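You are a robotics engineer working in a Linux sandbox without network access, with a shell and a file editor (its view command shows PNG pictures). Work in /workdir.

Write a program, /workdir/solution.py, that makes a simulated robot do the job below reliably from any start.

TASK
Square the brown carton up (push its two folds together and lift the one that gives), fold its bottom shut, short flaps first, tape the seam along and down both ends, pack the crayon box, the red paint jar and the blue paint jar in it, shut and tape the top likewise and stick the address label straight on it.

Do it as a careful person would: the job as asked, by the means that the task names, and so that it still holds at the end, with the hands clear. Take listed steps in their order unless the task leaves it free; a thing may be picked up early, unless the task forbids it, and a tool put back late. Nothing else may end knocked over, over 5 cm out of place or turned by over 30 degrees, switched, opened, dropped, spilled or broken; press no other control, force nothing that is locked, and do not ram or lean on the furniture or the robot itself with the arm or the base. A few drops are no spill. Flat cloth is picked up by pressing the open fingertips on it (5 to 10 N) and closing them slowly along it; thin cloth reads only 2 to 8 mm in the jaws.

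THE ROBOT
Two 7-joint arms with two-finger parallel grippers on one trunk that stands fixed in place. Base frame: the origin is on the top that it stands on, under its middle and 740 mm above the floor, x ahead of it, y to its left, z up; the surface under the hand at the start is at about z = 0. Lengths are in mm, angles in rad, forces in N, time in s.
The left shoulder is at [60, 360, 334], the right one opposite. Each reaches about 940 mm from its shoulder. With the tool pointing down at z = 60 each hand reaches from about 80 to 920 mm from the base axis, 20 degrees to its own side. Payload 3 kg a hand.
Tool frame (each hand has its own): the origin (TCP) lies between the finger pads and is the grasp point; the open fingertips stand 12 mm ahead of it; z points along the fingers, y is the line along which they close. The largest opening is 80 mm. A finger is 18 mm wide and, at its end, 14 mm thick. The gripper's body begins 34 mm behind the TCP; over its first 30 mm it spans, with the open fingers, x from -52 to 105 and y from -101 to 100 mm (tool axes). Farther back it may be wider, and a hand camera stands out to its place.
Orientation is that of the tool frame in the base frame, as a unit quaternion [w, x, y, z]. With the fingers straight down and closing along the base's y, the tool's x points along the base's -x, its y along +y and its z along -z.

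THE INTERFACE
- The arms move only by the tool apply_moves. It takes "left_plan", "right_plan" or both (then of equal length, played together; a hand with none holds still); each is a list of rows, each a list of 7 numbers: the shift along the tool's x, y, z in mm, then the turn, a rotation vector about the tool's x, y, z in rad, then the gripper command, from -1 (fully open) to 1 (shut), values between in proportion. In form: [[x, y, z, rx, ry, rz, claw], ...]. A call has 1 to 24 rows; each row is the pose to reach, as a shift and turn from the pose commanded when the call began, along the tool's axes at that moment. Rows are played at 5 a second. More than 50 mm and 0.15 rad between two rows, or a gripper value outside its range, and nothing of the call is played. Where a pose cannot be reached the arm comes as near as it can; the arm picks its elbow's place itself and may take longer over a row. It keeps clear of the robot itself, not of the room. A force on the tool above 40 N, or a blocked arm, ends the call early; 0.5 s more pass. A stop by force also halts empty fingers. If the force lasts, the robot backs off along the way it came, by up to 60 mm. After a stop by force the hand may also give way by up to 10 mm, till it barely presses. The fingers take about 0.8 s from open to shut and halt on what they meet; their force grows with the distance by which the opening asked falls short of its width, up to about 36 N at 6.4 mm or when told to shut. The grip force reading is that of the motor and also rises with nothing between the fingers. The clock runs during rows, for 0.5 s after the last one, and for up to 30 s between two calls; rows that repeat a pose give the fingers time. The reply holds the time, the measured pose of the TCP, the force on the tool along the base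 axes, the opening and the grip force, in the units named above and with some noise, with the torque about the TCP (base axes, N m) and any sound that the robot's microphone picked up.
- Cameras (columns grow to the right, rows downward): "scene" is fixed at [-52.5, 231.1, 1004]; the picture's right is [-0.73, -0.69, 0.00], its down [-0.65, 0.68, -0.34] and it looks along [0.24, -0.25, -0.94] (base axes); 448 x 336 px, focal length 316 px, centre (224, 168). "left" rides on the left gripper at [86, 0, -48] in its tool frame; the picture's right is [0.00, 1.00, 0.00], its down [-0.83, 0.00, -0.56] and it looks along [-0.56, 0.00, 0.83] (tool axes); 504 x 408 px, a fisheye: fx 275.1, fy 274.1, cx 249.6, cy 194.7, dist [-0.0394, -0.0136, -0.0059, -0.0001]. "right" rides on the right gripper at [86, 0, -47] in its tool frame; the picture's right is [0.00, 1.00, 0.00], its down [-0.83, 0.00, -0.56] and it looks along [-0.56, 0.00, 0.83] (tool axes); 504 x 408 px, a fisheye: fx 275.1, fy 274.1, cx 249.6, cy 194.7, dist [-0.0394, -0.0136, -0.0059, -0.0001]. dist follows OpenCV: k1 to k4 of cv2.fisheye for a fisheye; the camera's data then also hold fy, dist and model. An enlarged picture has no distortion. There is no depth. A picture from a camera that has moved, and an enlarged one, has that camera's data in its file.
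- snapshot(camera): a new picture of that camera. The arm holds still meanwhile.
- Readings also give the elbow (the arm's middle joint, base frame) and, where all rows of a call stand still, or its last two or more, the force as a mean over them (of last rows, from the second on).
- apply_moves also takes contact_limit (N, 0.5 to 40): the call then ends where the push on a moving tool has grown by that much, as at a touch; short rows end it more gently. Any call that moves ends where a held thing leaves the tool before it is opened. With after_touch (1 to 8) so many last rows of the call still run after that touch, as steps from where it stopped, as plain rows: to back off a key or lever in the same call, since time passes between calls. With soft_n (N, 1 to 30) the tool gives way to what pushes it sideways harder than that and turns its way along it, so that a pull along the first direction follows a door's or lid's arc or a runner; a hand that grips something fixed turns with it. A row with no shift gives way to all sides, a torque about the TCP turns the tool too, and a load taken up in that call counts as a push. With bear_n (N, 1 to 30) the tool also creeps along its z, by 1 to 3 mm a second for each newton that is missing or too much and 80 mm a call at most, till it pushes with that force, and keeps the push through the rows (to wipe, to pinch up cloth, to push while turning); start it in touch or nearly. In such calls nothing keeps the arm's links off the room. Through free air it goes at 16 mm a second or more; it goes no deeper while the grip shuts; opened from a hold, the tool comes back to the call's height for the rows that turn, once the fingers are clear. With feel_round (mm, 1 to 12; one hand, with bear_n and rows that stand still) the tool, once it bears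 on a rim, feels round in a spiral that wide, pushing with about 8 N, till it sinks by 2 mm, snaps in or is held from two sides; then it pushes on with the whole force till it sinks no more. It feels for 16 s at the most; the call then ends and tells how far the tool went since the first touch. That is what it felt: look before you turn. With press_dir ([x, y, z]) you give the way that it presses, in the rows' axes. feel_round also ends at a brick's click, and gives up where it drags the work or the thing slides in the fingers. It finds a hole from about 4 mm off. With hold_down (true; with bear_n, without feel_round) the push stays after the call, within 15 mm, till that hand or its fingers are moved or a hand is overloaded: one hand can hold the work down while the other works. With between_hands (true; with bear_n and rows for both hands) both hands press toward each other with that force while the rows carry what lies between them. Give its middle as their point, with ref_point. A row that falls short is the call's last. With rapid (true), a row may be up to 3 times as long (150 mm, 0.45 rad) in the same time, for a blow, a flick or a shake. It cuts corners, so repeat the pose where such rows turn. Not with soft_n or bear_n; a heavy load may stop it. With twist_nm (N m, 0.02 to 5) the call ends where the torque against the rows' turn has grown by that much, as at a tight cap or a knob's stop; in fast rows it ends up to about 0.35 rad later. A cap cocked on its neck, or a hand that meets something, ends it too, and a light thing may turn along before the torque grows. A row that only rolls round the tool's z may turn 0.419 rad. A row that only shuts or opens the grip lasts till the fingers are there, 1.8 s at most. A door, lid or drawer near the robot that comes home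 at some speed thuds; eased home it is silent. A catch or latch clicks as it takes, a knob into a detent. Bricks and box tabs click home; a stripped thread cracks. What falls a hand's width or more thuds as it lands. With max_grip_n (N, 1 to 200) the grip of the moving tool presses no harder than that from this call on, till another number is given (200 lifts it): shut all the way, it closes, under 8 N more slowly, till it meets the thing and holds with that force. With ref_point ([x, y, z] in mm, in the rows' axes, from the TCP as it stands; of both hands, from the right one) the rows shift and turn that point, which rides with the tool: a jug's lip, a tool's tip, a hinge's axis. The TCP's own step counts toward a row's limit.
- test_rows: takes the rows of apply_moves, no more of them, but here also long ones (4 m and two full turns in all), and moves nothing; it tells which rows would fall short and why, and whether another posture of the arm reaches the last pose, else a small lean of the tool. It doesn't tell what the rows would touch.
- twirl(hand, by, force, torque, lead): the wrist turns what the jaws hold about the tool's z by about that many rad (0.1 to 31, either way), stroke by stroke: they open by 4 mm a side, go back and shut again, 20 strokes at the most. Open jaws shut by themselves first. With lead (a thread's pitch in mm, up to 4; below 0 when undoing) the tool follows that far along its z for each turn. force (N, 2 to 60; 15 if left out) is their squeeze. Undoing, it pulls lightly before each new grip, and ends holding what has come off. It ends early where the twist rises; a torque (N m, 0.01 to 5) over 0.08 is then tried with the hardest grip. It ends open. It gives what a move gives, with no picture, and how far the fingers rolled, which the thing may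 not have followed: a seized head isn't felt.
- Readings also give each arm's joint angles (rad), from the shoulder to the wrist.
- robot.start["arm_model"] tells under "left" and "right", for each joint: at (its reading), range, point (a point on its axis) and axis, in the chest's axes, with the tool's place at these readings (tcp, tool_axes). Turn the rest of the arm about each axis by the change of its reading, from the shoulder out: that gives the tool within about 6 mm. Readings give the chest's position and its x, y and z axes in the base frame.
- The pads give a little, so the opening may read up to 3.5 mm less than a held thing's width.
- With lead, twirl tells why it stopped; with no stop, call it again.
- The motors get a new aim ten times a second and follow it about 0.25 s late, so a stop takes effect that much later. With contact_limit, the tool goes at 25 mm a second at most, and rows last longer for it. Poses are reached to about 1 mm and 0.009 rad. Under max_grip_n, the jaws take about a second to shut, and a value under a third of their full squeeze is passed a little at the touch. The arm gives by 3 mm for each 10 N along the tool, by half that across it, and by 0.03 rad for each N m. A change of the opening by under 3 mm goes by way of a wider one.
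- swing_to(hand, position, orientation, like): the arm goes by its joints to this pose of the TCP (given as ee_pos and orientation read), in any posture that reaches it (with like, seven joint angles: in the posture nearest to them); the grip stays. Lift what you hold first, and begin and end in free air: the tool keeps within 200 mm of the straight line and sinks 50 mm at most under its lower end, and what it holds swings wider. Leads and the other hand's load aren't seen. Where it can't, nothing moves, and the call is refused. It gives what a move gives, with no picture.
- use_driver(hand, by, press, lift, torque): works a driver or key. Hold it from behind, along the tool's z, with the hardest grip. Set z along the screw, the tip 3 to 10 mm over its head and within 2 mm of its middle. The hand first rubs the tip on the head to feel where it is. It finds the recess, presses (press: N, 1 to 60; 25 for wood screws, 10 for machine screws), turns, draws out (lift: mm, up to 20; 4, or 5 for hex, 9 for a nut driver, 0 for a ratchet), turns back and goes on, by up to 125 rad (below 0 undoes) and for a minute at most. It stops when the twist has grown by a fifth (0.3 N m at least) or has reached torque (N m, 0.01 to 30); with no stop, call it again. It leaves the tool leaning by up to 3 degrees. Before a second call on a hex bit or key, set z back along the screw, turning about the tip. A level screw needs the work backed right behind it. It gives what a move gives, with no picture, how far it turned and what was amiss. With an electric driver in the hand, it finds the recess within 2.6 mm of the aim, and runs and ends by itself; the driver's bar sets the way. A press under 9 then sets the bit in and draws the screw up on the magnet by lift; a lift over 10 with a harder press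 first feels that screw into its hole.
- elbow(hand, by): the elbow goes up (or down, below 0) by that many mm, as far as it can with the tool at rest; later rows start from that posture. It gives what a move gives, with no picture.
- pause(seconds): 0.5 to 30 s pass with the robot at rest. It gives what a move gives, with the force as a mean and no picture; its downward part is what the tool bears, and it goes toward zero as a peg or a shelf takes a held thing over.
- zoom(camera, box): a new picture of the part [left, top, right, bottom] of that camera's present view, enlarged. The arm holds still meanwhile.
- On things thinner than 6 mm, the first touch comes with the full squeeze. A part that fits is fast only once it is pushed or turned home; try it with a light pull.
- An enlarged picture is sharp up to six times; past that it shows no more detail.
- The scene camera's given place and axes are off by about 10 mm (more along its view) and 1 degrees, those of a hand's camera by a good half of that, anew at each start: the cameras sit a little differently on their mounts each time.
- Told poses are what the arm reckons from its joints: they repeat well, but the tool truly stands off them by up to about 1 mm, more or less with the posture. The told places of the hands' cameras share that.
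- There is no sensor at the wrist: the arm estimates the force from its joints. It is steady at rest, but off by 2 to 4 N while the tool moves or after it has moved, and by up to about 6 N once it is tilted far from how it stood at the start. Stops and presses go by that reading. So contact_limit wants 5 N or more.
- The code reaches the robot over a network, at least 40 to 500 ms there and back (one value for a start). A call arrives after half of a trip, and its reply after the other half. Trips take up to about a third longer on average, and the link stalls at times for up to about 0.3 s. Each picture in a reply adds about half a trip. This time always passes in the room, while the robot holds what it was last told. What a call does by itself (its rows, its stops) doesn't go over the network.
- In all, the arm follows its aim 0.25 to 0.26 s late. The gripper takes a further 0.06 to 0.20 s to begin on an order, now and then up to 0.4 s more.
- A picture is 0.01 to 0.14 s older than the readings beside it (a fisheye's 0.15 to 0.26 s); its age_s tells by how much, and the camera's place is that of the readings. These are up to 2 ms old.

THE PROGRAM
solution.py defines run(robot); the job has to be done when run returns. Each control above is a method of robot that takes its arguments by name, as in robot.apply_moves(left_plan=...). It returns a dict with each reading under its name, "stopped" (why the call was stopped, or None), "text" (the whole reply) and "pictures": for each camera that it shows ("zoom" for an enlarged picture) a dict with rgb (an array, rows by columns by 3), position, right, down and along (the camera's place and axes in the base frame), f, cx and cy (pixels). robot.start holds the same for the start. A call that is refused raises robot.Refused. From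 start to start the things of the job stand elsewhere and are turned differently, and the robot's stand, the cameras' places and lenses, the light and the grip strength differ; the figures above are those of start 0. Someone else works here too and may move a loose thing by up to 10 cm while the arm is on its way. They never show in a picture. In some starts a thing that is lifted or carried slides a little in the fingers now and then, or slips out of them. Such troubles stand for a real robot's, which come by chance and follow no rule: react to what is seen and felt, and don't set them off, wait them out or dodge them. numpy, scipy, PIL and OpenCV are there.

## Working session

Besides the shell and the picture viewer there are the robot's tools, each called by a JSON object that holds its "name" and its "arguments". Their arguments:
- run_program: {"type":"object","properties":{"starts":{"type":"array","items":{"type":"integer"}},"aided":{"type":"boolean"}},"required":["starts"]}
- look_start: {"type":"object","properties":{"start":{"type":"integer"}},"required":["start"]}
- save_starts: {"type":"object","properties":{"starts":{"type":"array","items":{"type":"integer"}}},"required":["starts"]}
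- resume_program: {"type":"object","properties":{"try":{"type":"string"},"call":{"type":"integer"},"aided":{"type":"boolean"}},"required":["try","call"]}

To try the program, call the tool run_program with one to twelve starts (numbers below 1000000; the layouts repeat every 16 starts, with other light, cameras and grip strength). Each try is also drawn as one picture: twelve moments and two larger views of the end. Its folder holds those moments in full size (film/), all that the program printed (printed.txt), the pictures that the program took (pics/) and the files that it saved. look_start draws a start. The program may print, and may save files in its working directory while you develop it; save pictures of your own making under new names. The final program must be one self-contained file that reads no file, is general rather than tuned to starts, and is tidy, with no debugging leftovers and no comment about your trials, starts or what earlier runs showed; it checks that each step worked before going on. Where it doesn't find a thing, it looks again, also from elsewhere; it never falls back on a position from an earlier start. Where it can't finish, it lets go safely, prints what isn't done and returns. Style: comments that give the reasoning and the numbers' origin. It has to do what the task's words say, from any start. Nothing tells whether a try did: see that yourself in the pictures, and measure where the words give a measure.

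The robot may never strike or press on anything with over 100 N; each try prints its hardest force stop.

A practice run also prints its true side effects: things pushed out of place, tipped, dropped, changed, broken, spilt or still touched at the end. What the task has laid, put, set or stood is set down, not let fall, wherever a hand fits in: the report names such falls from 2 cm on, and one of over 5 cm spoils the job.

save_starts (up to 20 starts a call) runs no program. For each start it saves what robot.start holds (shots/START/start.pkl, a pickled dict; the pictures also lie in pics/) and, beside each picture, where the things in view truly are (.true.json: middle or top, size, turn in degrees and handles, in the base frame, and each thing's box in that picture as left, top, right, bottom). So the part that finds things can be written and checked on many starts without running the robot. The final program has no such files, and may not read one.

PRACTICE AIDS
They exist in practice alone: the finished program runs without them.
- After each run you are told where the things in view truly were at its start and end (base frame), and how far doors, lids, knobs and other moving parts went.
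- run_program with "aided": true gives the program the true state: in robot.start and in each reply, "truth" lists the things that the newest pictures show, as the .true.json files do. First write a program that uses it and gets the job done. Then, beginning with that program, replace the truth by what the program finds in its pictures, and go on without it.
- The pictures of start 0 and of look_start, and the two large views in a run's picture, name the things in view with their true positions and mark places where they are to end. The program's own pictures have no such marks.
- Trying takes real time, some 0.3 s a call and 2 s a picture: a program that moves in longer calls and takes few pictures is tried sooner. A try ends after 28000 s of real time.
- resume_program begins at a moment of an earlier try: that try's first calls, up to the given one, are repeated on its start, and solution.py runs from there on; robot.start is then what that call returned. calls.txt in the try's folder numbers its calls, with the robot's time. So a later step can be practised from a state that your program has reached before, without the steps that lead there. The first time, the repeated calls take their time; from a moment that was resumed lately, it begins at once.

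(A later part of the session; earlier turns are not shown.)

{"name": "run_program", "arguments": {"starts": [6,3,0,1], "aided": true}}

```text
start 6: the program ran to its end; ended at 623 s after 287 calls; force stops 0; side effects: none; picture: runs/084_start6/film.png
truly, at the start (base frame, mm): brown carton middle [111.0, -165.0, 2.0], turned -90.0 degrees; crayon box middle [321.0, 199.0, 17.0], turned 103.0 degrees; brown carton inside top [68.0, -165.0, 74.0], turned -90.0 degrees; paint jar middle [243.0, 140.0, 26.0], turned 100.0 degrees; paint jar middle [228.0, 229.0, 26.0], turned 100.0 degrees; address label middle [22.0, 165.0, 75.0], turned -90.0 degrees; carton leaflet middle [510.0, -165.0, 133.0], turned -90.0 degrees; goods board middle [280.0, 192.0, 3.0], turned 100.0 degrees; brown carton front top flap middle [194.0, -165.0, 2.0], turned to 0.0 degrees (shut 90.0, open 0.0); brown carton left top flap middle [190.0, -135.0, 8.0], turned to 0.0 degrees (shut 90.0, open 0.0); brown carton back top flap middle [194.0, -305.0, 11.0], turned to 0.0 degrees (shut 90.0, open 0.0); purple painting shirt middle [370.0, 541.0, 6.0], its own corners (two of the hem, then the upper outer ends) [[203.0, 310.0, 8.0], [536.0, 310.0, 3.0], [621.0, 655.0, 3.0], [118.0, 655.0, 8.0]], the middle of its top edge [370.0, 744.0, 6.0], 100% lying open; orange painting shirt middle [330.0, 541.0, 2.0], its own corners (two of the hem, then the upper outer ends) [[163.0, 310.0, 2.0], [497.0, 310.0, 2.0], [582.0, 656.0, 2.0], [77.0, 656.0, 3.0]], the middle of its top edge [330.0, 744.0, 2.0], 100% lying open
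truly, at the end (base frame, mm): brown carton middle [389.0, -166.0, 119.0], turned -75.0 degrees; crayon box middle [321.0, 199.0, 17.0], turned 103.0 degrees; brown carton inside top [458.0, -147.0, 161.0], turned -75.0 degrees; paint jar middle [243.0, 140.0, 26.0], turned 100.0 degrees; paint jar middle [228.0, 229.0, 26.0], turned 100.0 degrees; address label middle [22.0, 165.0, 75.0], turned -90.0 degrees; brown carton right bottom flap middle [475.0, -211.0, 163.0], turned to 90.0 degrees (shut 90.0, open 0.0); brown carton right wall middle [484.0, -245.0, 119.0], turned to 90.4 degrees (shut 90.0, open 0.0); red tape gun middle [249.0, -552.0, 29.0], turned 10.0 degrees; purple painting shirt middle [370.0, 541.0, 6.0], its own corners (two of the hem, then the upper outer ends) [[203.0, 310.0, 8.0], [536.0, 310.0, 3.0], [621.0, 655.0, 3.0], [118.0, 655.0, 8.0]], the middle of its top edge [370.0, 744.0, 6.0], 100% lying open; brown carton front bottom flap middle [424.0, -157.0, 167.0], turned to 90.3 degrees (shut 90.0, open 0.0); orange painting shirt middle [330.0, 541.0, 2.0], its own corners (two of the hem, then the upper outer ends) [[163.0, 310.0, 2.0], [497.0, 310.0, 2.0], [582.0, 656.0, 2.0], [77.0, 656.0, 3.0]], the middle of its top edge [330.0, 744.0, 2.0], 100% lying open; brown carton back bottom flap middle [493.0, -137.0, 167.0], turned to 90.3 degrees (shut 90.0, open 0.0); brown carton right top flap middle [484.0, -245.0, 39.0], turned to -0.0 degrees (shut 90.0, open 0.0)
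truly, parts that move: brown carton front top flap turns from 90 (shut) to 0 (open) degrees: 0 at the start, -0.1 to 1.2 on the way, 0 at the end; brown carton left top flap turns from 90 (shut) to 0 (open) degrees: 0 at the start, 0 to 0.5 on the way, 0.3 at the end; brown carton back top flap turns from 90 (shut) to 0 (open) degrees: 0 at the start, 0 to 0.9 on the way, 0.5 at the end; brown carton left wall turns from 90 (shut) to 0 (open) degrees: 2 at the start, 2 to 135 on the way, 90.4 at the end; brown carton back wall turns from 90 (shut) to 0 (open) degrees: 178 at the start, 45 to 178 on the way, 89.6 at the end; brown carton back bottom flap turns from 90 (shut) to 0 (open) degrees: 0 at the start, 0 to 90.4 on the way, 90.3 at the end; brown carton front bottom flap turns from 90 (shut) to 0 (open) degrees: 0 at the start, 0 to 90.3 on the way, 90.3 at the end; brown carton right top flap turns from 90 (shut) to 0 (open) degrees: -0 at the start, -0 to -0 on the way, -0 at the end
Trying again, as the tape gun does not sit right in the jaws.
Trying again, as the tape gun slid in the fingers.

start 3: the program ran to its end; ended at 596 s after 278 calls; force stops 0; side effects: none; picture: runs/084_start3/film.png
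truly, at the start (base frame, mm): crayon box middle [386.0, 235.0, 17.0], turned 171.0 degrees; brown carton inside top [111.0, -147.0, 74.0], turned -61.0 degrees; paint jar middle [412.0, 141.0, 26.0], turned 168.0 degrees; paint jar middle [324.0, 160.0, 26.0], turned 168.0 degrees; address label middle [8.0, 129.0, 75.0], turned -68.0 degrees; carton leaflet middle [497.0, -146.0, 133.0], turned -82.0 degrees; goods board middle [377.0, 194.0, 3.0], turned 168.0 degrees; purple painting shirt middle [370.0, 541.0, 6.0], its own corners (two of the hem, then the upper outer ends) [[203.0, 310.0, 8.0], [536.0, 310.0, 3.0], [622.0, 655.0, 3.0], [118.0, 655.0, 8.0]], the middle of its top edge [370.0, 744.0, 6.0], 100% lying open; orange painting shirt middle [330.0, 541.0, 2.0], its own corners (two of the hem, then the upper outer ends) [[163.0, 310.0, 2.0], [497.0, 310.0, 2.0], [582.0, 656.0, 2.0], [78.0, 656.0, 3.0]], the middle of its top edge [330.0, 744.0, 2.0], 100% lying open; brown carton right top flap middle [300.0, -238.0, 4.0], turned to -0.0 degrees (shut 90.0, open 0.0); brown carton back top flap middle [289.0, -209.0, 11.0], turned to 0.0 degrees (shut 90.0, open 0.0)
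truly, at the end (base frame, mm): brown carton middle [389.0, -164.0, 119.0], turned -75.0 degrees; crayon box middle [386.0, 235.0, 17.0], turned 171.0 degrees; brown carton inside top [459.0, -145.0, 161.0], turned -75.0 degrees; paint jar middle [412.0, 141.0, 26.0], turned 168.0 degrees; paint jar middle [324.0, 160.0, 26.0], turned 168.0 degrees; address label middle [8.0, 129.0, 75.0], turned -68.0 degrees; brown carton right bottom flap middle [475.0, -208.0, 163.0], turned to 90.0 degrees (shut 90.0, open 0.0); brown carton right wall middle [485.0, -243.0, 119.0], turned to 90.5 degrees (shut 90.0, open 0.0); red tape gun middle [250.0, -553.0, 29.0], turned 10.0 degrees; purple painting shirt middle [370.0, 541.0, 6.0], its own corners (two of the hem, then the upper outer ends) [[203.0, 310.0, 8.0], [536.0, 310.0, 3.0], [622.0, 655.0, 3.0], [118.0, 655.0, 8.0]], the middle of its top edge [370.0, 744.0, 6.0], 100% lying open; brown carton front bottom flap middle [424.0, -154.0, 167.0], turned to 90.3 degrees (shut 90.0, open 0.0); orange painting shirt middle [330.0, 541.0, 2.0], its own corners (two of the hem, then the upper outer ends) [[163.0, 310.0, 2.0], [497.0, 310.0, 2.0], [582.0, 656.0, 2.0], [78.0, 656.0, 3.0]], the middle of its top edge [330.0, 744.0, 2.0], 100% lying open; brown carton back bottom flap middle [493.0, -134.0, 167.0], turned to 90.3 degrees (shut 90.0, open 0.0); brown carton right top flap middle [485.0, -243.0, 39.0], turned to 0.0 degrees (shut 90.0, open 0.0)
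truly, parts that move: brown carton right top flap turns from 90 (shut) to 0 (open) degrees: -0 at the start, -0 to -0 on the way, 0 at the end; brown carton back top flap turns from 90 (shut) to 0 (open) degrees: 0 at the start, 0 to 0.7 on the way, 0.3 at the end; brown carton back wall turns from 90 (shut) to 0 (open) degrees: 178 at the start, 45 to 178 on the way, 89.5 at the end; brown carton front top flap turns from 90 (shut) to 0 (open) degrees: 0 at the start, -0.7 to 1.1 on the way, -0.6 at the end; brown carton left top flap turns from 90 (shut) to 0 (open) degrees: 0 at the start, 0 to 0.3 on the way, 0.2 at the end; brown carton back bottom flap turns from 90 (shut) to 0 (open) degrees: 0 at the start, 0 to 90.3 on the way, 90.3 at the end; brown carton left wall turns from 90 (shut) to 0 (open) degrees: 2 at the start, 2 to 135 on the way, 90.5 at the end; brown carton front bottom flap turns from 90 (shut) to 0 (open) degrees: 0 at the start, 0 to 90.3 on the way, 90.3 at the end
Trying again, as the tape gun slid in the fingers.

start 0: the program ran to its end; ended at 615 s after 292 calls; force stops 0; side effects: none; picture: runs/084_start0/film.png
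truly, at the start (base frame, mm): crayon box middle [363.0, 158.0, 17.0], turned -40.0 degrees; brown carton inside top [73.0, -164.0, 74.0], turned -107.0 degrees; paint jar middle [389.0, 252.0, 26.0], turned -43.0 degrees; paint jar middle [455.0, 191.0, 26.0], turned -43.0 degrees; address label middle [39.0, 128.0, 75.0], turned -76.0 degrees; carton leaflet middle [514.0, -173.0, 133.0], turned -93.0 degrees; goods board middle [392.0, 188.0, 3.0], turned -43.0 degrees; brown carton left top flap middle [198.0, -171.0, 8.0], turned to 0.0 degrees (shut 90.0, open 0.0); brown carton front top flap middle [193.0, -201.0, 2.0], turned to 0.0 degrees (shut 90.0, open 0.0); brown carton back top flap middle [152.0, -335.0, 11.0], turned to 0.0 degrees (shut 90.0, open 0.0); purple painting shirt middle [370.0, 541.0, 6.0], its own corners (two of the hem, then the upper outer ends) [[203.0, 310.0, 8.0], [536.0, 310.0, 3.0], [621.0, 655.0, 3.0], [118.0, 655.0, 8.0]], the middle of its top edge [370.0, 744.0, 6.0], 100% lying open
truly, at the end (base frame, mm): brown carton middle [388.0, -158.0, 119.0], turned -75.0 degrees; crayon box middle [363.0, 158.0, 17.0], turned -40.0 degrees; brown carton inside top [457.0, -139.0, 161.0], turned -75.0 degrees; paint jar middle [389.0, 252.0, 26.0], turned -43.0 degrees; paint jar middle [455.0, 191.0, 26.0], turned -43.0 degrees; address label middle [39.0, 128.0, 75.0], turned -76.0 degrees; brown carton right bottom flap middle [475.0, -203.0, 163.0], turned to 90.0 degrees (shut 90.0, open 0.0); brown carton right wall middle [484.0, -238.0, 119.0], turned to 89.8 degrees (shut 90.0, open 0.0); red tape gun middle [250.0, -551.0, 29.0], turned 10.0 degrees; purple painting shirt middle [370.0, 541.0, 6.0], its own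 corners (two of the hem, then the upper outer ends) [[203.0, 310.0, 8.0], [536.0, 310.0, 3.0], [621.0, 655.0, 3.0], [118.0, 655.0, 8.0]], the middle of its top edge [370.0, 744.0, 6.0], 100% lying open; brown carton front bottom flap middle [422.0, -149.0, 167.0], turned to 90.3 degrees (shut 90.0, open 0.0); orange painting shirt middle [330.0, 541.0, 2.0], its own corners (two of the hem, then the upper outer ends) [[163.0, 310.0, 2.0], [497.0, 310.0, 2.0], [582.0, 656.0, 2.0], [77.0, 656.0, 3.0]], the middle of its top edge [330.0, 744.0, 2.0], 100% lying open; brown carton back bottom flap middle [492.0, -130.0, 167.0], turned to 90.3 degrees (shut 90.0, open 0.0); brown carton right top flap middle [484.0, -238.0, 39.0], turned to 0.0 degrees (shut 90.0, open 0.0)
truly, parts that move: brown carton left top flap turns from 90 (shut) to 0 (open) degrees: 0 at the start, 0 to 0.4 on the way, 0.3 at the end; brown carton front top flap turns from 90 (shut) to 0 (open) degrees: 0 at the start, -1.1 to 0.9 on the way, -0.9 at the end; brown carton back top flap turns from 90 (shut) to 0 (open) degrees: 0 at the start, 0 to 1.1 on the way, 0.7 at the end; brown carton left wall turns from 90 (shut) to 0 (open) degrees: 2 at the start, 2 to 135 on the way, 89.8 at the end; brown carton back wall turns from 90 (shut) to 0 (open) degrees: 178 at the start, 45 to 178 on the way, 90.2 at the end; brown carton left bottom flap turns from 90 (shut) to 0 (open) degrees: 0 at the start, 0 to 150.7 on the way, 90 at the end; brown carton front bottom flap turns from 90 (shut) to 0 (open) degrees: 0 at the start, 0 to 90.3 on the way, 90.3 at the end; brown carton back bottom flap turns from 90 (shut) to 0 (open) degrees: 0 at the start, 0 to 90.3 on the way, 90.3 at the end
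Trying again, as the tape gun slid in the fingers.

start 1: the program ran to its end; ended at 1393 s after 575 calls; force stops 0; side effects: none; picture: runs/084_start1/film.png
truly, at the start (base frame, mm): crayon box middle [285.0, 76.0, 17.0], turned 109.0 degrees; paint jar middle [214.0, 9.0, 26.0], turned 106.0 degrees; paint jar middle [189.0, 96.0, 26.0], turned 106.0 degrees; address label middle [8.0, 148.0, 75.0], turned -77.0 degrees; carton leaflet middle [526.0, -138.0, 133.0], turned -97.0 degrees; red tape gun middle [165.0, -541.0, 29.0], turned 13.0 degrees
truly, at the end (base frame, mm): brown carton middle [386.0, -159.0, 119.0], turned -75.0 degrees; crayon box middle [285.0, 76.0, 17.0], turned 109.0 degrees; brown carton inside top [455.0, -141.0, 161.0], turned -75.0 degrees; paint jar middle [214.0, 9.0, 26.0], turned 106.0 degrees; paint jar middle [189.0, 96.0, 26.0], turned 106.0 degrees; address label middle [8.0, 148.0, 75.0], turned -77.0 degrees; brown carton right bottom flap middle [472.0, -204.0, 163.0], turned to 90.0 degrees (shut 90.0, open 0.0); brown carton right wall middle [481.0, -239.0, 119.0], turned to 90.2 degrees (shut 90.0, open 0.0); red tape gun middle [253.0, -551.0, 29.0], turned 10.0 degrees; purple painting shirt middle [370.0, 541.0, 6.0], its own corners (two of the hem, then the upper outer ends) [[203.0, 310.0, 8.0], [536.0, 310.0, 3.0], [621.0, 655.0, 3.0], [118.0, 655.0, 8.0]], the middle of its top edge [370.0, 744.0, 6.0], 100% lying open; brown carton front bottom flap middle [420.0, -150.0, 167.0], turned to 90.3 degrees (shut 90.0, open 0.0); orange painting shirt middle [330.0, 541.0, 2.0], its own corners (two of the hem, then the upper outer ends) [[163.0, 310.0, 2.0], [497.0, 310.0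, 2.0], [582.0, 656.0, 2.0], [77.0, 656.0, 3.0]], the middle of its top edge [330.0, 744.0, 2.0], 100% lying open; brown carton back bottom flap middle [490.0, -131.0, 167.0], turned to 90.3 degrees (shut 90.0, open 0.0); brown carton right top flap middle [481.0, -239.0, 39.0], turned to -0.0 degrees (shut 90.0, open 0.0)
truly, parts that move: brown carton right top flap turns from 90 (shut) to 0 (open) degrees: -0 at the start, -0 to -0 on the way, -0 at the end; brown carton back top flap turns from 90 (shut) to 0 (open) degrees: 0 at the start, 0 to 1.4 on the way, 1.4 at the end; brown carton back wall turns from 90 (shut) to 0 (open) degrees: 178 at the start, 45 to 178 on the way, 89.8 at the end; brown carton front top flap turns from 90 (shut) to 0 (open) degrees: 0 at the start, -0.2 to 1 on the way, -0.1 at the end; brown carton left top flap turns from 90 (shut) to 0 (open) degrees: 0 at the start, 0 to 0.3 on the way, 0.2 at the end; brown carton left wall turns from 90 (shut) to 0 (open) degrees: 2 at the start, 2 to 135 on the way, 90.2 at the end; brown carton back bottom flap turns from 90 (shut) to 0 (open) degrees: 0 at the start, 0 to 90.4 on the way, 90.3 at the end; brown carton front bottom flap turns from 90 (shut) to 0 (open) degrees: 0 at the start, 0 to 90.4 on the way, 90.3 at the end
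Trying again, as the flat carton would not slide to the place for squaring.
Trying again, as the flat carton would not slide to the place for squaring.
Trying again, as the flat carton would not slide to the place for squaring.
Trying again, as the flat carton would not slide to the place for squaring.
Trying again, as the flat carton would not slide to the place for squaring.
Trying again, as the flat carton would not slide to the place for squaring.
Trying again, as the flat carton would not slide to the place for squaring.
Trying again, as the flat carton would not slide to the place for squaring.
Trying again, as the tape gun slid in the fingers.
```

```bash
cd /workdir; python3 lg.py 084_start1 2 40 75 | cut -c1-230 | head -70
```

```text
== runs/084_start1
40 s rows right t 90.1 [573.2 -144.5 257.7] err [-0.02 -0.39 2.67] 0.02 F [3.90 0.90 8.20] w 2.90 q [0.30 0.60 0.25 1.42 -0.33 1.90 -1.02] None
40 s take leaflet 2.90
41 s rows right t 95.8 [562.3 -807.0 258.9] err [-0.90 -0.79 -0.13] 0.01 F [3.00 1.60 -0.10] w 2.90 q [-0.40 0.51 -0.17 1.64 -0.75 1.18 -1.93] None
42 s rows right t 97.1 [562.5 -834.9 257.7] err [-0.26 0.10 2.67] 0.01 F [3.80 0.80 4.40] w 2.90 q [-0.43 0.56 -0.18 1.58 -0.74 1.17 -1.97] None
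43 s rows right t 99.7 [563.2 -834.3 258.4] err [0.44 0.70 3.37] 0.00 F [2.70 0.40 0.70] w 49.5 q [-0.43 0.55 -0.18 1.58 -0.75 1.17 -1.97] None
44 s rows right t 102.0 [538.0 -772.2 341.8] err [-0.38 -0.29 0.03] 0.00 F [2.80 1.00 0.00] w 49.5 q [-0.50 0.05 -0.20 2.17 -0.75 0.43 -1.57] None
45 s spot leaflet 16 sup 0.79 [510.5 -834.7] -90.6 moved 4.51 ERR [0.29 0.50] 0.56 z 133.0
45 s2 STEP 2 square the carton clock 102.0 cpu 32
45 s2 choices left 183 (27 frame0@(4, 12)/20)
46 s2 swing left [452.2 148.9 267.7] q [0.29 -0.21 0.25 2.48 -0.15 0.90 -1.16] off 0.04 None
47 s2 swing left [124.6 -117.6 131.7] q [0.73 0.21 0.68 2.46 -0.27 0.53 -2.01] off 0.05 None
48 s2 spot carton 16 sup 0.89 [98.8 -241.2] -73.3 moved 2.12 ERR [-2.01 0.95] 0.33 z 2.00
49 s2 rows left t 126.6 [124.9 -118.8 31.4] err [0.23 -0.14 0.00] 0.00 F [0.90 1.10 0.20] w 80.1 q [0.95 0.49 0.40 2.39 -0.58 0.34 -1.78] None
50 s2 rows left t 128.5 [124.3 -119.0 23.0] err [-0.37 -0.34 13.6] 0.01 F [1.10 -0.80 2.20] w 80.1 q [0.96 0.52 0.38 2.38 -0.61 0.33 -1.76] row 5 (left hand): touch
51 s2 rows left t 130.4 [124.7 -119.5 22.2] err [0.40 -0.50 -0.80] 0.01 F [0.30 0.70 10.1] w 79.9 q [0.96 0.52 0.37 2.39 -0.62 0.30 -1.76] None
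52 s2 rows left t 136.0 [538.0 -139.5 22.7] err [0.00 0.50 0.50] 0.00 F [-2.40 0.50 10.3] w 80.1 q [0.41 0.95 0.47 1.55 -0.55 0.77 -2.81] None
53 s2 rows left t 137.7 [536.9 -138.1 126.9] err [-1.10 1.40 -5.80] 0.01 F [0.40 0.90 0.50] w 80.1 q [0.36 0.76 0.55 1.60 -0.49 0.92 -2.84] None
53 s2 choices left 143 (64 table@(4, 35)/7)
54 s2 swing left [537.4 -140.2 131.7] q [0.35 0.76 0.55 1.60 -0.48 0.92 -2.84] off 0.01 None
55 s2 spot carton 16 sup 0.27 [465.5 -239.2] -99.0 moved 16.5 ERR [-5.45 1.72] -10.0 z 2.00
55 s2 spot carton 130 sup 0.96 [454.3 -232.0] -109.0 moved 29.8 ERR [-1.41 1.65] -0.05 z 2.00
55 s2 choices left 123 (64 table@(4, 35)/9)
56 s2 swing left [532.5 -141.9 131.0] q [0.51 0.70 0.36 1.63 -0.30 0.87 -2.48] off 0.02 None
57 s2 spot carton 16 sup 0.97 [455.0 -232.3] -109.0 moved 0.79 ERR [-1.40 0.86] -0.05 z 2.00
58 s2 rows left t 152.1 [533.4 -143.2 31.6] err [0.12 -0.37 0.20] 0.00 F [-1.60 2.30 2.40] w 80.1 q [0.54 0.89 0.32 1.58 -0.37 0.73 -2.45] None
59 s2 rows left t 154.0 [533.8 -143.2 23.5] err [0.52 -0.37 14.1] 0.01 F [0.60 1.90 1.90] w 80.1 q [0.54 0.91 0.31 1.57 -0.37 0.72 -2.45] row 5 (left hand): touch
60 s2 rows left t 155.9 [533.9 -143.4 22.4] err [0.10 -0.20 -1.10] 0.01 F [-1.70 3.20 10.1] w 79.9 q [0.54 0.91 0.32 1.58 -0.37 0.71 -2.45] None
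61 s2 rows left t 158.0 [522.7 -141.8 23.2] err [-0.30 -1.80 0.80] 0.00 F [-2.90 1.50 8.70] w 79.9 q [0.60 0.87 0.26 1.62 -0.32 0.69 -2.13] None
62 s2 rows left t 159.6 [522.8 -141.5 127.4] err [0.10 0.30 -5.80] 0.02 F [-1.70 1.80 -0.80] w 80.1 q [0.56 0.68 0.31 1.65 -0.28 0.86 -2.15] None
62 s2 choices left 140 (64 table@(4, 35)/7)
63 s2 swing left [523.3 -140.1 131.5] q [0.55 0.67 0.32 1.67 -0.27 0.85 -2.16] off 0.00 None
64 s2 spot carton 16 sup 0.21 [473.8 -236.5] -98.9 moved 14.2 ERR [0.06 -2.57] -8.12 z 2.00
64 s2 spot carton 130 sup 0.97 [461.0 -234.8] -106.8 moved 22.8 ERR [-0.93 0.53] -0.21 z 2.00
64 s2 choices left 126 (64 table@(4, 35)/8)
65 s2 swing left [535.9 -142.6 130.9] q [0.56 0.70 0.30 1.61 -0.25 0.87 -2.48] off 0.03 None
66 s2 spot carton 16 sup 0.97 [461.0 -235.0] -106.9 moved 0.25 ERR [-1.17 0.31] -0.09 z 2.00
67 s2 rows left t 173.2 [536.0 -142.9 31.6] err [-0.05 -0.05 0.20] 0.00 F [1.30 -0.40 1.00] w 80.1 q [0.58 0.89 0.27 1.57 -0.31 0.73 -2.45] None
68 s2 rows left t 175.2 [536.3 -143.1 23.4] err [0.25 -0.25 14.0] 0.00 F [0.40 1.10 1.30] w 80.1 q [0.58 0.90 0.27 1.56 -0.31 0.72 -2.45] row 5 (left hand): touch
69 s2 rows left t 177.1 [537.0 -143.4 22.5] err [0.70 -0.30 -0.90] 0.01 F [-0.50 3.00 9.60] w 79.9 q [0.58 0.90 0.27 1.57 -0.31 0.71 -2.45] None
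70 s2 rows left t 179.0 [522.8 -141.2 23.3] err [-0.20 -1.20 0.80] 0.00 F [0.70 0.50 9.00] w 80.1 q [0.64 0.86 0.21 1.62 -0.26 0.68 -2.16] None
71 s2 rows left t 180.8 [522.0 -140.9 128.0] err [-0.80 0.30 -5.30] 0.02 F [-1.40 2.00 1.30] w 80.1 q [0.60 0.67 0.27 1.66 -0.24 0.85 -2.18] None
71 s2 choices left 140 (64 table@(4, 35)/7)
72 s2 swing left [522.9 -140.1 131.7] q [0.59 0.66 0.27 1.67 -0.23 0.84 -2.19] off 0.00 None
73 s2 spot carton 16 sup 0.20 [474.8 -235.5] -99.0 moved 14.9 ERR [1.21 -3.55] -8.00 z 2.00
73 s2 spot carton 130 sup 0.97 [461.0 -235.2] -106.9 moved 22.5 ERR [-1.41 0.24] -0.09 z 2.00
73 s2 choices left 127 (64 table@(4, 35)/8)
74 s2 swing left [535.6 -143.2 131.3] q [0.60 0.69 0.26 1.61 -0.22 0.87 -2.50] off 0.03 None
75 s2 spot carton 16 sup 0.97 [461.2 -235.7] -106.9 moved 0.56 ERR [-1.81 -0.15] -0.09 z 2.00
```

```bash
cd /workdir && grep -h "spot carton" runs/084_start1/log.txt | cut -c1-140 | head -50; for s in 6 3 0 1; do echo == $s; grep -A14 INJECT runs/084_start$s/log.txt | grep -v "^  " | cut -c1-150; grep "fallen carton" runs/084_start$s/log.txt; done
```

```text
#32 spot carton 180 sup 0.99 [100.2 -239.7] -73.1 moved 63.7 ERR [-1.00 -0.62] 0.09 z 2.00 tilt 0
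#48 spot carton 16 sup 0.89 [98.8 -241.2] -73.3 moved 2.12 ERR [-2.01 0.95] 0.33 z 2.00 tilt 0
#55 spot carton 16 sup 0.27 [465.5 -239.2] -99.0 moved 16.5 ERR [-5.45 1.72] -10.0 z 2.00 tilt 0
#55 spot carton 130 sup 0.96 [454.3 -232.0] -109.0 moved 29.8 ERR [-1.41 1.65] -0.05 z 2.00 tilt 0
#57 spot carton 16 sup 0.97 [455.0 -232.3] -109.0 moved 0.79 ERR [-1.40 0.86] -0.05 z 2.00 tilt 0
#64 spot carton 16 sup 0.21 [473.8 -236.5] -98.9 moved 14.2 ERR [0.06 -2.57] -8.12 z 2.00 tilt 0
#64 spot carton 130 sup 0.97 [461.0 -234.8] -106.8 moved 22.8 ERR [-0.93 0.53] -0.21 z 2.00 tilt 0
#66 spot carton 16 sup 0.97 [461.0 -235.0] -106.9 moved 0.25 ERR [-1.17 0.31] -0.09 z 2.00 tilt 0
#73 spot carton 16 sup 0.20 [474.8 -235.5] -99.0 moved 14.9 ERR [1.21 -3.55] -8.00 z 2.00 tilt 0
#73 spot carton 130 sup 0.97 [461.0 -235.2] -106.9 moved 22.5 ERR [-1.41 0.24] -0.09 z 2.00 tilt 0
#75 spot carton 16 sup 0.97 [461.2 -235.7] -106.9 moved 0.56 ERR [-1.81 -0.15] -0.09 z 2.00 tilt 0
#83 spot carton 16 sup 0.18 [476.8 -237.0] -99.0 moved 13.1 ERR [0.87 -4.62] -8.00 z 2.00 tilt 0
#83 spot carton 130 sup 0.97 [462.2 -235.5] -106.7 moved 21.4 ERR [-0.62 0.51] -0.33 z 2.00 tilt 0
#85 spot carton 16 sup 0.97 [462.0 -235.7] -106.9 moved 0.35 ERR [-0.93 0.38] -0.09 z 2.00 tilt 0
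#92 spot carton 16 sup 0.21 [475.8 -234.8] -99.0 moved 15.4 ERR [1.95 -3.43] -8.00 z 2.00 tilt 0
#92 spot carton 130 sup 0.96 [462.0 -235.5] -106.7 moved 21.6 ERR [-1.65 0.47] -0.33 z 2.00 tilt 0
#94 spot carton 16 sup 0.97 [462.2 -235.5] -106.7 moved 0.25 ERR [-1.57 0.23] -0.33 z 2.00 tilt 0
#101 spot carton 16 sup 0.26 [473.2 -236.5] -99.0 moved 14.3 ERR [-0.17 -1.24] -8.00 z 2.00 tilt 0
#101 spot carton 130 sup 0.97 [463.0 -234.7] -106.3 moved 21.4 ERR [-0.64 0.17] -0.69 z 2.00 tilt 0
#103 spot carton 16 sup 0.97 [462.8 -235.5] -106.4 moved 0.79 ERR [-1.43 0.05] -0.57 z 2.00 tilt 0
#110 spot carton 16 sup 0.16 [477.2 -233.8] -99.0 moved 16.3 ERR [3.02 -3.77] -8.00 z 2.00 tilt 0
#110 spot carton 130 sup 0.96 [463.0 -235.2] -106.4 moved 21.0 ERR [-1.40 0.84] -0.57 z 2.00 tilt 0
#112 spot carton 16 sup 0.97 [463.0 -235.8] -106.6 moved 0.50 ERR [-1.88 0.54] -0.45 z 2.00 tilt 0
#120 spot carton 16 sup 0.23 [475.8 -236.2] -99.0 moved 13.9 ERR [1.30 -2.52] -7.00 z 2.00 tilt 0
#120 spot carton 130 sup 0.97 [463.0 -236.2] -106.3 moved 20.3 ERR [-1.40 0.99] 0.31 z 2.00 tilt 0
#122 spot carton 16 sup 0.97 [463.5 -236.5] -106.2 moved 0.56 ERR [-1.50 0.59] 0.19 z 2.00 tilt 0
#129 spot carton 16 sup 0.26 [475.8 -238.0] -99.0 moved 12.2 ERR [-0.43 -2.80] -7.00 z 2.00 tilt 0
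#129 spot carton 130 sup 0.97 [463.0 -236.0] -106.3 moved 20.5 ERR [-1.16 1.06] 0.31 z 2.00 tilt 0
#131 spot carton 16 sup 0.97 [463.0 -236.0] -106.3 moved 0.00 ERR [-1.16 1.06] 0.31 z 2.00 tilt 0
#138 spot carton 16 sup 0.38 [472.0 -237.0] -99.0 moved 14.3 ERR [-1.02 0.91] -7.00 z 2.00 tilt 0
#138 spot carton 130 sup 0.97 [464.5 -235.8] -105.5 moved 19.6 ERR [-1.46 0.45] -0.53 z 2.00 tilt 0
#140 spot carton 16 sup 0.97 [464.2 -236.0] -105.5 moved 0.35 ERR [-1.77 0.63] -0.53 z 2.00 tilt 0
#147 spot carton 16 sup 0.28 [477.5 -235.0] -99.0 moved 15.0 ERR [2.65 -3.07] -7.00 z 2.00 tilt 0
#147 spot carton 130 sup 0.97 [464.8 -236.0] -105.7 moved 19.3 ERR [-0.94 1.08] -0.29 z 2.00 tilt 0
#149 spot carton 16 sup 0.97 [464.8 -236.3] -105.8 moved 0.25 ERR [-1.19 0.86] -0.17 z 2.00 tilt 0
#157 spot carton 16 sup 0.33 [468.5 -236.0] -99.0 moved 16.9 ERR [0.41 4.68] -7.00 z 2.00 tilt 0
#157 spot carton 130 sup 0.97 [464.8 -235.2] -105.4 moved 19.8 ERR [0.05 0.76] -0.65 z 2.00 tilt 0
#159 spot carton 16 sup 0.97 [464.8 -236.0] -105.7 moved 0.75 ERR [-0.67 0.12] -0.29 z 2.00 tilt 0
#166 spot carton 16 sup 0.23 [476.0 -235.2] -99.0 moved 14.9 ERR [2.48 -3.60] -6.00 z 2.00 tilt 0
#166 spot carton 130 sup 0.97 [463.2 -235.7] -105.5 moved 20.5 ERR [-0.56 0.96] 0.47 z 2.00 tilt 0
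#168 spot carton 16 sup 0.97 [463.5 -236.0] -105.6 moved 0.35 ERR [-0.74 0.50] 0.59 z 2.00 tilt 0
#175 spot carton 16 sup 0.21 [476.8 -234.8] -99.0 moved 15.3 ERR [3.09 -4.26] -6.00 z 2.00 tilt 0
#175 spot carton 130 sup 0.97 [463.5 -236.0] -105.4 moved 20.2 ERR [-0.74 0.80] 0.35 z 2.00 tilt 0
#177 spot carton 16 sup 0.97 [463.8 -236.0] -105.5 moved 0.25 ERR [-0.67 0.41] 0.47 z 2.00 tilt 0
#184 spot carton 16 sup 0.28 [475.2 -236.2] -98.9 moved 14.0 ERR [1.37 -2.87] -6.12 z 2.00 tilt 0
#184 spot carton 130 sup 0.97 [463.5 -236.2] -105.5 moved 20.0 ERR [-0.98 0.59] 0.47 z 2.00 tilt 0
#186 spot carton 16 sup 0.97 [463.7 -236.8] -105.4 moved 0.56 ERR [-1.39 0.36] 0.35 z 2.00 tilt 0
#194 spot carton 16 sup 0.25 [476.0 -236.8] -99.0 moved 13.4 ERR [1.99 -3.68] -6.00 z 2.00 tilt 0
#194 spot carton 130 sup 0.97 [463.5 -237.0] -105.4 moved 19.5 ERR [-0.74 0.80] 0.35 z 2.00 tilt 0
#196 spot carton 16 sup 0.97 [463.5 -237.2] -105.7 moved 0.25 ERR [-0.98 0.29] 0.71 z 2.00 tilt 0
== 6
#166 INJECT 3
#167 TEXT heard: snap
#167 FAILED the tape gun slid in the fingers tape > lay_tape > roll > check_grip > break_off
#171 hub 0.97 [0.25 1.50 -0.00]
#172 held tape gun [3.63 -1.54 29.6] 108.0 89 w 21.8
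#172 route tape gun 3 stray 78 len 546 rad 3.55 y -606 -346 x 517 z 459 cpu 89
#191 fallen carton 2 (0.89 0.85)
== 3
#163 INJECT 4
#164 FAILED the tape gun slid in the fingers tape > lay_tape > roll > check_grip > break_off
#168 hub 0.97 [-1.25 -3.25 2.00]
#169 held tape gun [1.62 -2.20 28.8] 128.0 89 w 21.8
#169 route tape gun 5 stray 86 len 652 rad 4.24 y -620 -223 x 486 z 428 cpu 89
#170 TEXT heard: snap
#189 fallen carton 2 (0.66 0.98)
== 0
#170 INJECT 5
#171 TEXT right hand out of reach, approached as far as the arm can: row 3 (row 3: the arm would meet the other arm; short by 11.0 mm and 0.0 rad)
#171 FAILED the tape gun slid in the fingers tape > lay_tape > roll > check_grip > break_off
#172 TEXT right hand out of reach, approached as far as the arm can: row 1 (row 1: the arm would meet the other arm; short by 13.0 mm and 0.0 rad)
#174 refused left [-0.31 -0.31 0.23 2.26 0.03 1.34 -0.78] it found no way there; nothing moved
#174 refused left [-0.32 -0.32 0.16 2.30 0.04 1.34 -0.72] it found no way there; nothing moved
#174 refused left [-0.52 -0.37 0.32 2.29 0.15 1.35 -0.81] it found no way there; nothing moved
#201 fallen carton 2 (0.68 0.97)
== 1
#462 INJECT 2
#463 FAILED the tape gun slid in the fingers tape > lay_tape > check_grip > break_off
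#467 hub 0.97 [1.25 1.50 0.50]
#468 held tape gun [3.43 -0.63 29.0] 106.0 89 w 22.0
#468 route tape gun 4 stray 89 len 419 rad 3.79 y -636 -434 x 527 z 312 cpu 386
#487 fallen carton 2 (0.87 0.84)
```

```bash
cd /workdir && python3 lg.py 084_start3 2 161 196 | cut -c1-170 | grep -v choices | head -50; python3 lg.py 084_start0 2 169 182 | cut -c1-170 | grep -v choices | head -30;  python3 lg.py 084_start0 1 183 210 | cut -c1-170 | grep "carton\|heard"
```

```text
== runs/084_start3
161 s TEXT heard: rip, rip
161 s rows right t 392.8 [474.9 -222.2 363.3] err [0.36 -0.51 4.01] 0.02 F [1.00 -2.00 7.90] w 21.8 q [1.01 -0.80 -0.85 2.77 -2.07 0.35 1.66] None
162 s hub 0.97 [-0.25 -1.50 0.50]
163 s held tape gun [1.53 -1.93 29.0] 118.0 89 w 21.8
163 s INJECT 4
164 s rows right t 394.9 [474.6 -223.6 419.4] err [-0.49 0.11 0.15] 0.00 F [0.00 1.80 -5.10] w 21.8 q [0.89 -0.83 -0.70 2.75 -1.70 0.31 1.35] None
164 s FAILED the tape gun slid in the fingers tape > lay_tape > roll > check_grip > break_off
165 s rows left t 397.0 [442.3 -92.3 279.6] err [-0.40 0.84 0.29] 0.01 F [1.80 0.60 -0.30] w 20.9 q [0.76 0.09 0.09 2.17 0.17 0.65 -0.57] None
166 s swing left [525.9 225.3 356.9] q [0.25 -0.27 0.01 2.33 0.07 0.97 -0.45] off 0.01 None
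167 s swing left [400.2 479.5 400.4] q [-0.27 -0.63 -0.06 2.49 -0.04 1.28 -0.30] off 0.01 None
168 s hub 0.97 [-1.25 -3.25 2.00]
169 s held tape gun [1.62 -2.20 28.8] 128.0 89 w 21.8
169 s route tape gun 5 stray 86 len 652 rad 4.24 y -620 -223 x 486 z 428 cpu 89
170 s TEXT heard: snap
170 s swing right [483.5 -392.9 417.8] q [0.74 -1.15 -1.07 2.83 -0.86 0.28 0.95] off 0.02 None
171 s swing right [466.9 -439.4 299.1] q [0.69 -0.98 -1.21 2.81 -0.18 0.49 0.74] off 0.03 None
172 s swing right [433.4 -456.3 245.4] q [0.63 -0.76 -1.32 2.78 0.59 0.73 0.47] off 0.03 None
173 s swing right [412.5 -553.0 229.2] q [0.42 -0.76 -1.16 2.86 1.36 0.26 -0.06] off 0.02 None
174 s swing right [366.4 -620.2 167.7] q [0.61 -0.72 -1.42 2.69 1.94 -0.05 -0.33] off 0.01 None
175 s swing right [312.0 -606.3 132.8] q [0.80 -0.68 -1.68 2.52 2.54 -0.36 -0.62] off 0.01 None
176 s rows right t 418.1 [212.1 -576.1 78.1] err [0.16 -0.10 0.60] 0.00 F [1.70 0.60 -4.70] w 21.8 q [0.55 -0.70 -1.81 2.72 2.47 -0.25 -0.86] None
177 s rows right t 420.5 [212.1 -576.0 32.7] err [0.16 0.00 0.20] 0.00 F [-0.60 0.90 -3.00] w 21.8 q [0.77 -0.69 -2.05 2.70 2.37 -0.11 -0.81] None
178 s rows right t 421.5 [212.2 -576.0 32.8] err [0.26 0.00 0.30] 0.00 F [-0.10 0.90 1.50] w 45.8 q [0.77 -0.69 -2.05 2.70 2.37 -0.11 -0.81] None
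179 s rows right t 424.1 [310.9 -606.4 132.6] err [-1.04 -0.40 0.10] 0.00 F [0.50 2.00 2.90] w 45.8 q [0.79 -0.68 -1.67 2.53 2.53 -0.35 -0.61] None
180 s spot tape gun 16 sup 0.90 [252.1 -550.0] 10.6 moved 2.06 ERR [-0.43 -2.00] -0.55 z 29.0
181 s swing left [357.7 183.0 360.0] q [0.30 -0.47 0.19 2.42 0.09 1.47 -0.20] off 0.00 None
182 s swing left [391.7 -17.1 400.9] q [0.70 -0.15 0.10 2.06 0.14 1.28 -0.11] off 0.01 None
185 s swing right [454.5 -705.6 326.8] q [0.34 -0.48 -1.10 2.50 2.00 0.35 -0.12] off 0.04 None
186 s swing right [537.8 -543.5 426.8] q [-0.03 -0.36 -0.58 2.46 1.49 0.99 0.32] off 0.00 None
187 s swing right [455.1 -363.9 352.9] q [-0.42 -0.20 -0.05 2.43 0.97 1.66 0.79] off 0.01 None
189 s fallen carton 2 (0.66 0.98)
191 s spot carton 16 sup 0.98 [456.7 -143.5] 105.2 moved 0.00 ERR [0.07 0.24] -0.21 z 119.0 tilt 90
192 s rows right t 445.8 [455.3 -364.2 352.6] err [-0.60 -0.16 -0.43] 0.00 F [0.50 -0.90 0.00] w 79.9 q [-0.42 -0.20 -0.05 2.43 0.97 1.66 0.79] None
193 s swing right [517.4 -574.7 349.2] q [-0.75 -0.14 0.01 2.35 1.18 1.21 0.70] off 0.03 None
194 s swing right [434.4 -806.4 358.0] q [-1.07 -0.08 0.07 2.29 1.40 0.75 0.61] off 0.08 None
195 s swing right [349.4 -775.5 128.6] q [-1.63 0.28 0.69 2.40 1.98 0.22 -0.00] off 0.07 None
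196 s swing right [314.8 -605.7 130.6] q [-2.33 0.68 1.45 2.52 2.55 -0.34 -0.64] off 0.01 None
== runs/084_start0
169 s hub 0.98 [-2.00 -1.00 0.75]
170 s held tape gun [-0.68 -1.63 29.6] -77.0 90 w 22.0
170 s INJECT 5
171 s TEXT right hand out of reach, approached as far as the arm can: row 3 (row 3: the arm would meet the other arm; short by 11.0 mm and 0.0 rad)
171 s rows right t 409.4 [380.1 137.6 273.4] err [9.11 -36.2 -17.7] 0.00 F [1.10 -2.10 -7.00] w 22.0 q [1.46 0.33 -0.15 2.08 -1.41 1.37 1.20] None
171 s FAILED the tape gun slid in the fingers tape > lay_tape > roll > check_grip > break_off
172 s TEXT right hand out of reach, approached as far as the arm can: row 1 (row 1: the arm would meet the other arm; short by 13.0 mm and 0.0 rad)
172 s rows right t 410.2 [379.9 137.9 274.2] err [-0.20 0.30 -99.2] 0.00 F [0.30 -2.50 -6.40] w 22.0 q [1.46 0.32 -0.15 2.08 -1.41 1.37 1.20] None
173 s rows left t 412.3 [506.1 -72.9 277.1] err [-0.27 -0.50 0.32] 0.00 F [2.20 1.30 0.10] w 69.9 q [0.03 0.70 0.78 1.45 0.12 1.54 -2.14] None
174 s swing left [553.2 158.4 313.4] q [-0.16 0.20 0.53 1.86 0.07 1.44 -1.45] off 0.02 None
174 s refused left [-0.31 -0.31 0.23 2.26 0.03 1.34 -0.78] it found no way there; nothing moved
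174 s refused left [-0.32 -0.32 0.16 2.30 0.04 1.34 -0.72] it found no way there; nothing moved
174 s refused left [-0.52 -0.37 0.32 2.29 0.15 1.35 -0.81] it found no way there; nothing moved
175 s swing left [450.1 439.1 387.1] q [-0.14 -0.46 -0.06 2.38 -0.01 1.29 -0.40] off 0.01 None
176 s swing left [400.0 479.9 399.9] q [-0.23 -0.63 -0.09 2.49 -0.05 1.28 -0.29] off 0.00 None
177 s hub 0.98 [-1.75 -1.25 0.50]
178 s held tape gun [-0.93 -1.46 29.2] -77.0 90 w 22.0
178 s route tape gun 8 stray 89 len 1176 rad 5.45 y -652 138 x 424 z 335 cpu 98
179 s TEXT heard: snap
179 s swing right [380.0 137.9 324.6] q [1.33 0.08 -0.14 2.12 -1.08 0.99 1.40] off 0.13 None
180 s swing right [381.3 -39.3 296.3] q [1.57 -0.46 -0.77 2.57 -0.58 0.76 1.11] off 0.06 None
181 s swing right [406.0 -311.5 235.7] q [1.03 -0.59 -1.20 2.64 0.13 1.07 -0.08] off 0.03 None
182 s swing right [391.2 -333.6 169.6] q [1.09 -0.09 -1.42 2.67 0.81 1.20 -0.52] off 0.02 None
201 s fallen carton 2 (0.68 0.97)
203 s spot carton 16 sup 0.90 [457.5 -139.8] 104.9 moved 0.35 ERR [0.63 1.38] 0.07 z 119.0 tilt 90
```

```bash
cd /workdir && python3 lg.py 082_start239 2 148 172 | cut -c1-175 | grep -v choices | head -50; ls runs/082_start239/pics | tail -40 | tr '\n' ' '
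```

```text
== runs/082_start239
148 s spot carton 16 sup 0.96 [457.5 -145.7] 104.8 moved 0.90
149 s rows left t 359.4 [443.2 -93.6 226.7] err [-0.37 -0.56 0.14] 0.00 F [-0.80 1.20 0.60] w 80.0 q [0.63 0.18 0.23 2.21 0.15 0.52 -0.58] None
150 s rows left t 362.9 [443.8 -93.3 183.3] err [0.23 -0.26 3.99] 0.00 F [0.40 0.00 8.90] w 20.3 q [0.63 0.27 0.23 2.23 0.14 0.42 -0.59] None
150 s holding [0.40 0.00 8.90]
151 s rows right t 364.2 [535.0 -448.5 270.8] err [0.66 -0.26 1.48] 0.01 F [1.00 0.50 -5.80] w 21.8 q [1.31 -0.92 -1.90 2.35 -2.18 -0.39 1.53] None
152 s hub 0.95 [0.00 1.00 1.25]
153 s rows right t 366.5 [521.5 -400.4 254.9] err [-0.07 -0.50 -0.42] 0.01 F [1.70 2.70 -6.40] w 21.8 q [1.24 -1.11 -1.84 2.49 -2.19 -0.16 1.43] None
154 s hub 0.97 [0.00 1.00 0.75]
155 s TEXT heard: rip
155 s rows right t 367.7 [518.8 -390.4 255.1] err [0.30 -2.10 -0.22] 0.02 F [2.60 -2.40 -7.70] w 22.2 q [1.22 -1.17 -1.81 2.53 -2.21 -0.08 1.42] None
155 s press (-108 -34 50) [0.00 0.00 0.00] -0.05 [-2.98 -1.90 -7.70] 22.2
156 s TEXT heard: rip, rip
156 s rows right t 372.1 [502.9 -327.8 350.7] err [0.86 -1.78 -0.08] 0.02 F [3.00 -4.10 -1.50] w 22.2 q [1.00 -0.88 -1.26 2.67 -2.12 0.07 1.52] None
157 s hub 0.97 [6.25 1.75 1.00]
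157 s rolled (-99 17 72) [-104.3 -0.43 15.2] [-4.73 -1.85 -1.50] (rip rip)
158 s rows right t 373.7 [498.5 -314.3 354.6] err [0.98 -5.40 7.17] 0.02 F [3.90 -10.5 18.6] w 22.6 q [0.99 -0.89 -1.19 2.69 -2.15 0.14 1.54] None
158 s press (-93 8 76) [0.00 0.00 0.00] -6.46 [-11.1 -1.09 18.6] 22.6
159 s rows right t 374.5 [498.8 -312.5 355.2] err [1.28 -3.60 3.77] 0.02 F [4.70 -7.20 8.20] w 22.6 q [0.99 -0.89 -1.18 2.69 -2.14 0.14 1.54] None
159 s press (-93 8 76) [0.00 0.00 4.00] -2.74 [-8.16 -2.70 8.20] 22.6
160 s rows right t 375.3 [498.5 -311.9 355.7] err [0.98 -3.00 2.08] 0.03 F [5.10 -5.70 2.80] w 22.6 q [0.99 -0.89 -1.18 2.69 -2.14 0.14 1.54] None
160 s press (-93 8 76) [0.00 0.00 6.19] -0.90 [-6.81 -3.47 2.80] 22.6
161 s rows right t 378.5 [475.8 -224.1 366.6] err [1.30 -2.28 1.12] 0.04 F [4.00 -5.10 1.90] w 29.2 q [1.02 -0.83 -0.84 2.78 -2.04 0.41 1.59] None
162 s hub 0.69 [-7.00 14.8 4.00]
162 s rolled (-40 8 88) [-49.9 -2.83 14.0] [-5.95 -2.56 1.90] ()
162 s FAILED the tape did not unroll tape > lay_tape
163 s rows left t 380.7 [443.0 -93.1 279.1] err [-0.57 -0.06 -0.21] 0.00 F [-1.10 1.20 -0.60] w 19.5 q [0.61 0.10 0.24 2.17 0.15 0.65 -0.57] None
164 s swing left [527.2 228.4 355.1] q [0.15 -0.27 0.10 2.33 0.07 0.96 -0.45] off 0.01 None
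165 s swing left [399.7 480.1 400.2] q [-0.32 -0.63 -0.02 2.49 -0.01 1.28 -0.33] off 0.00 None
166 s hub 0.94 [4.25 1.50 0.00]
166 s route tape gun 6 stray 88 len 626 rad 5.56 y -606 -221 x 492 z 406 cpu 73
167 s TEXT heard: snap
167 s swing right [467.9 -250.5 385.6] q [0.90 -0.90 -0.68 2.85 -1.98 0.59 0.67] off 0.02 None
168 s swing right [464.7 -296.8 380.6] q [0.80 -0.98 -0.81 2.86 -1.42 0.46 0.64] off 0.05 None
169 s swing right [476.1 -367.4 405.8] q [0.64 -1.01 -0.89 2.87 -0.79 0.25 0.56] off 0.02 None
170 s swing right [490.6 -362.0 388.3] q [0.59 -0.85 -0.72 2.88 0.01 0.17 0.68] off 0.03 None
171 s swing right [488.3 -369.8 336.7] q [0.55 -0.71 -0.57 2.90 0.74 0.10 0.85] off 0.02 None
172 s swing right [462.9 -453.7 321.6] q [0.56 -0.76 -0.63 2.92 1.19 -0.19 0.32] off 0.01 None
621_right.json 621_right.png 626_right.json 626_right.png 638_left.json 638_left.png 641_left.json 641_left.png 644_left.json 644_left.png 647_left.json 647_left.png 655_left.json 655_left.png 658_left.json 658_left.png 661_left.json 661_left.png 665_right.json 665_right.png 675_right.json 675_right.png 678_right.json 678_right.png 683_right.json 683_right.png 694_left.json 694_left.png 697_left.json 697_left.png 700_left.json 700_left.png 703_left.json 703_left.png 710_left.json 710_left.png 713_left.json 713_left.png 717_left.json 717_left.png 
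```

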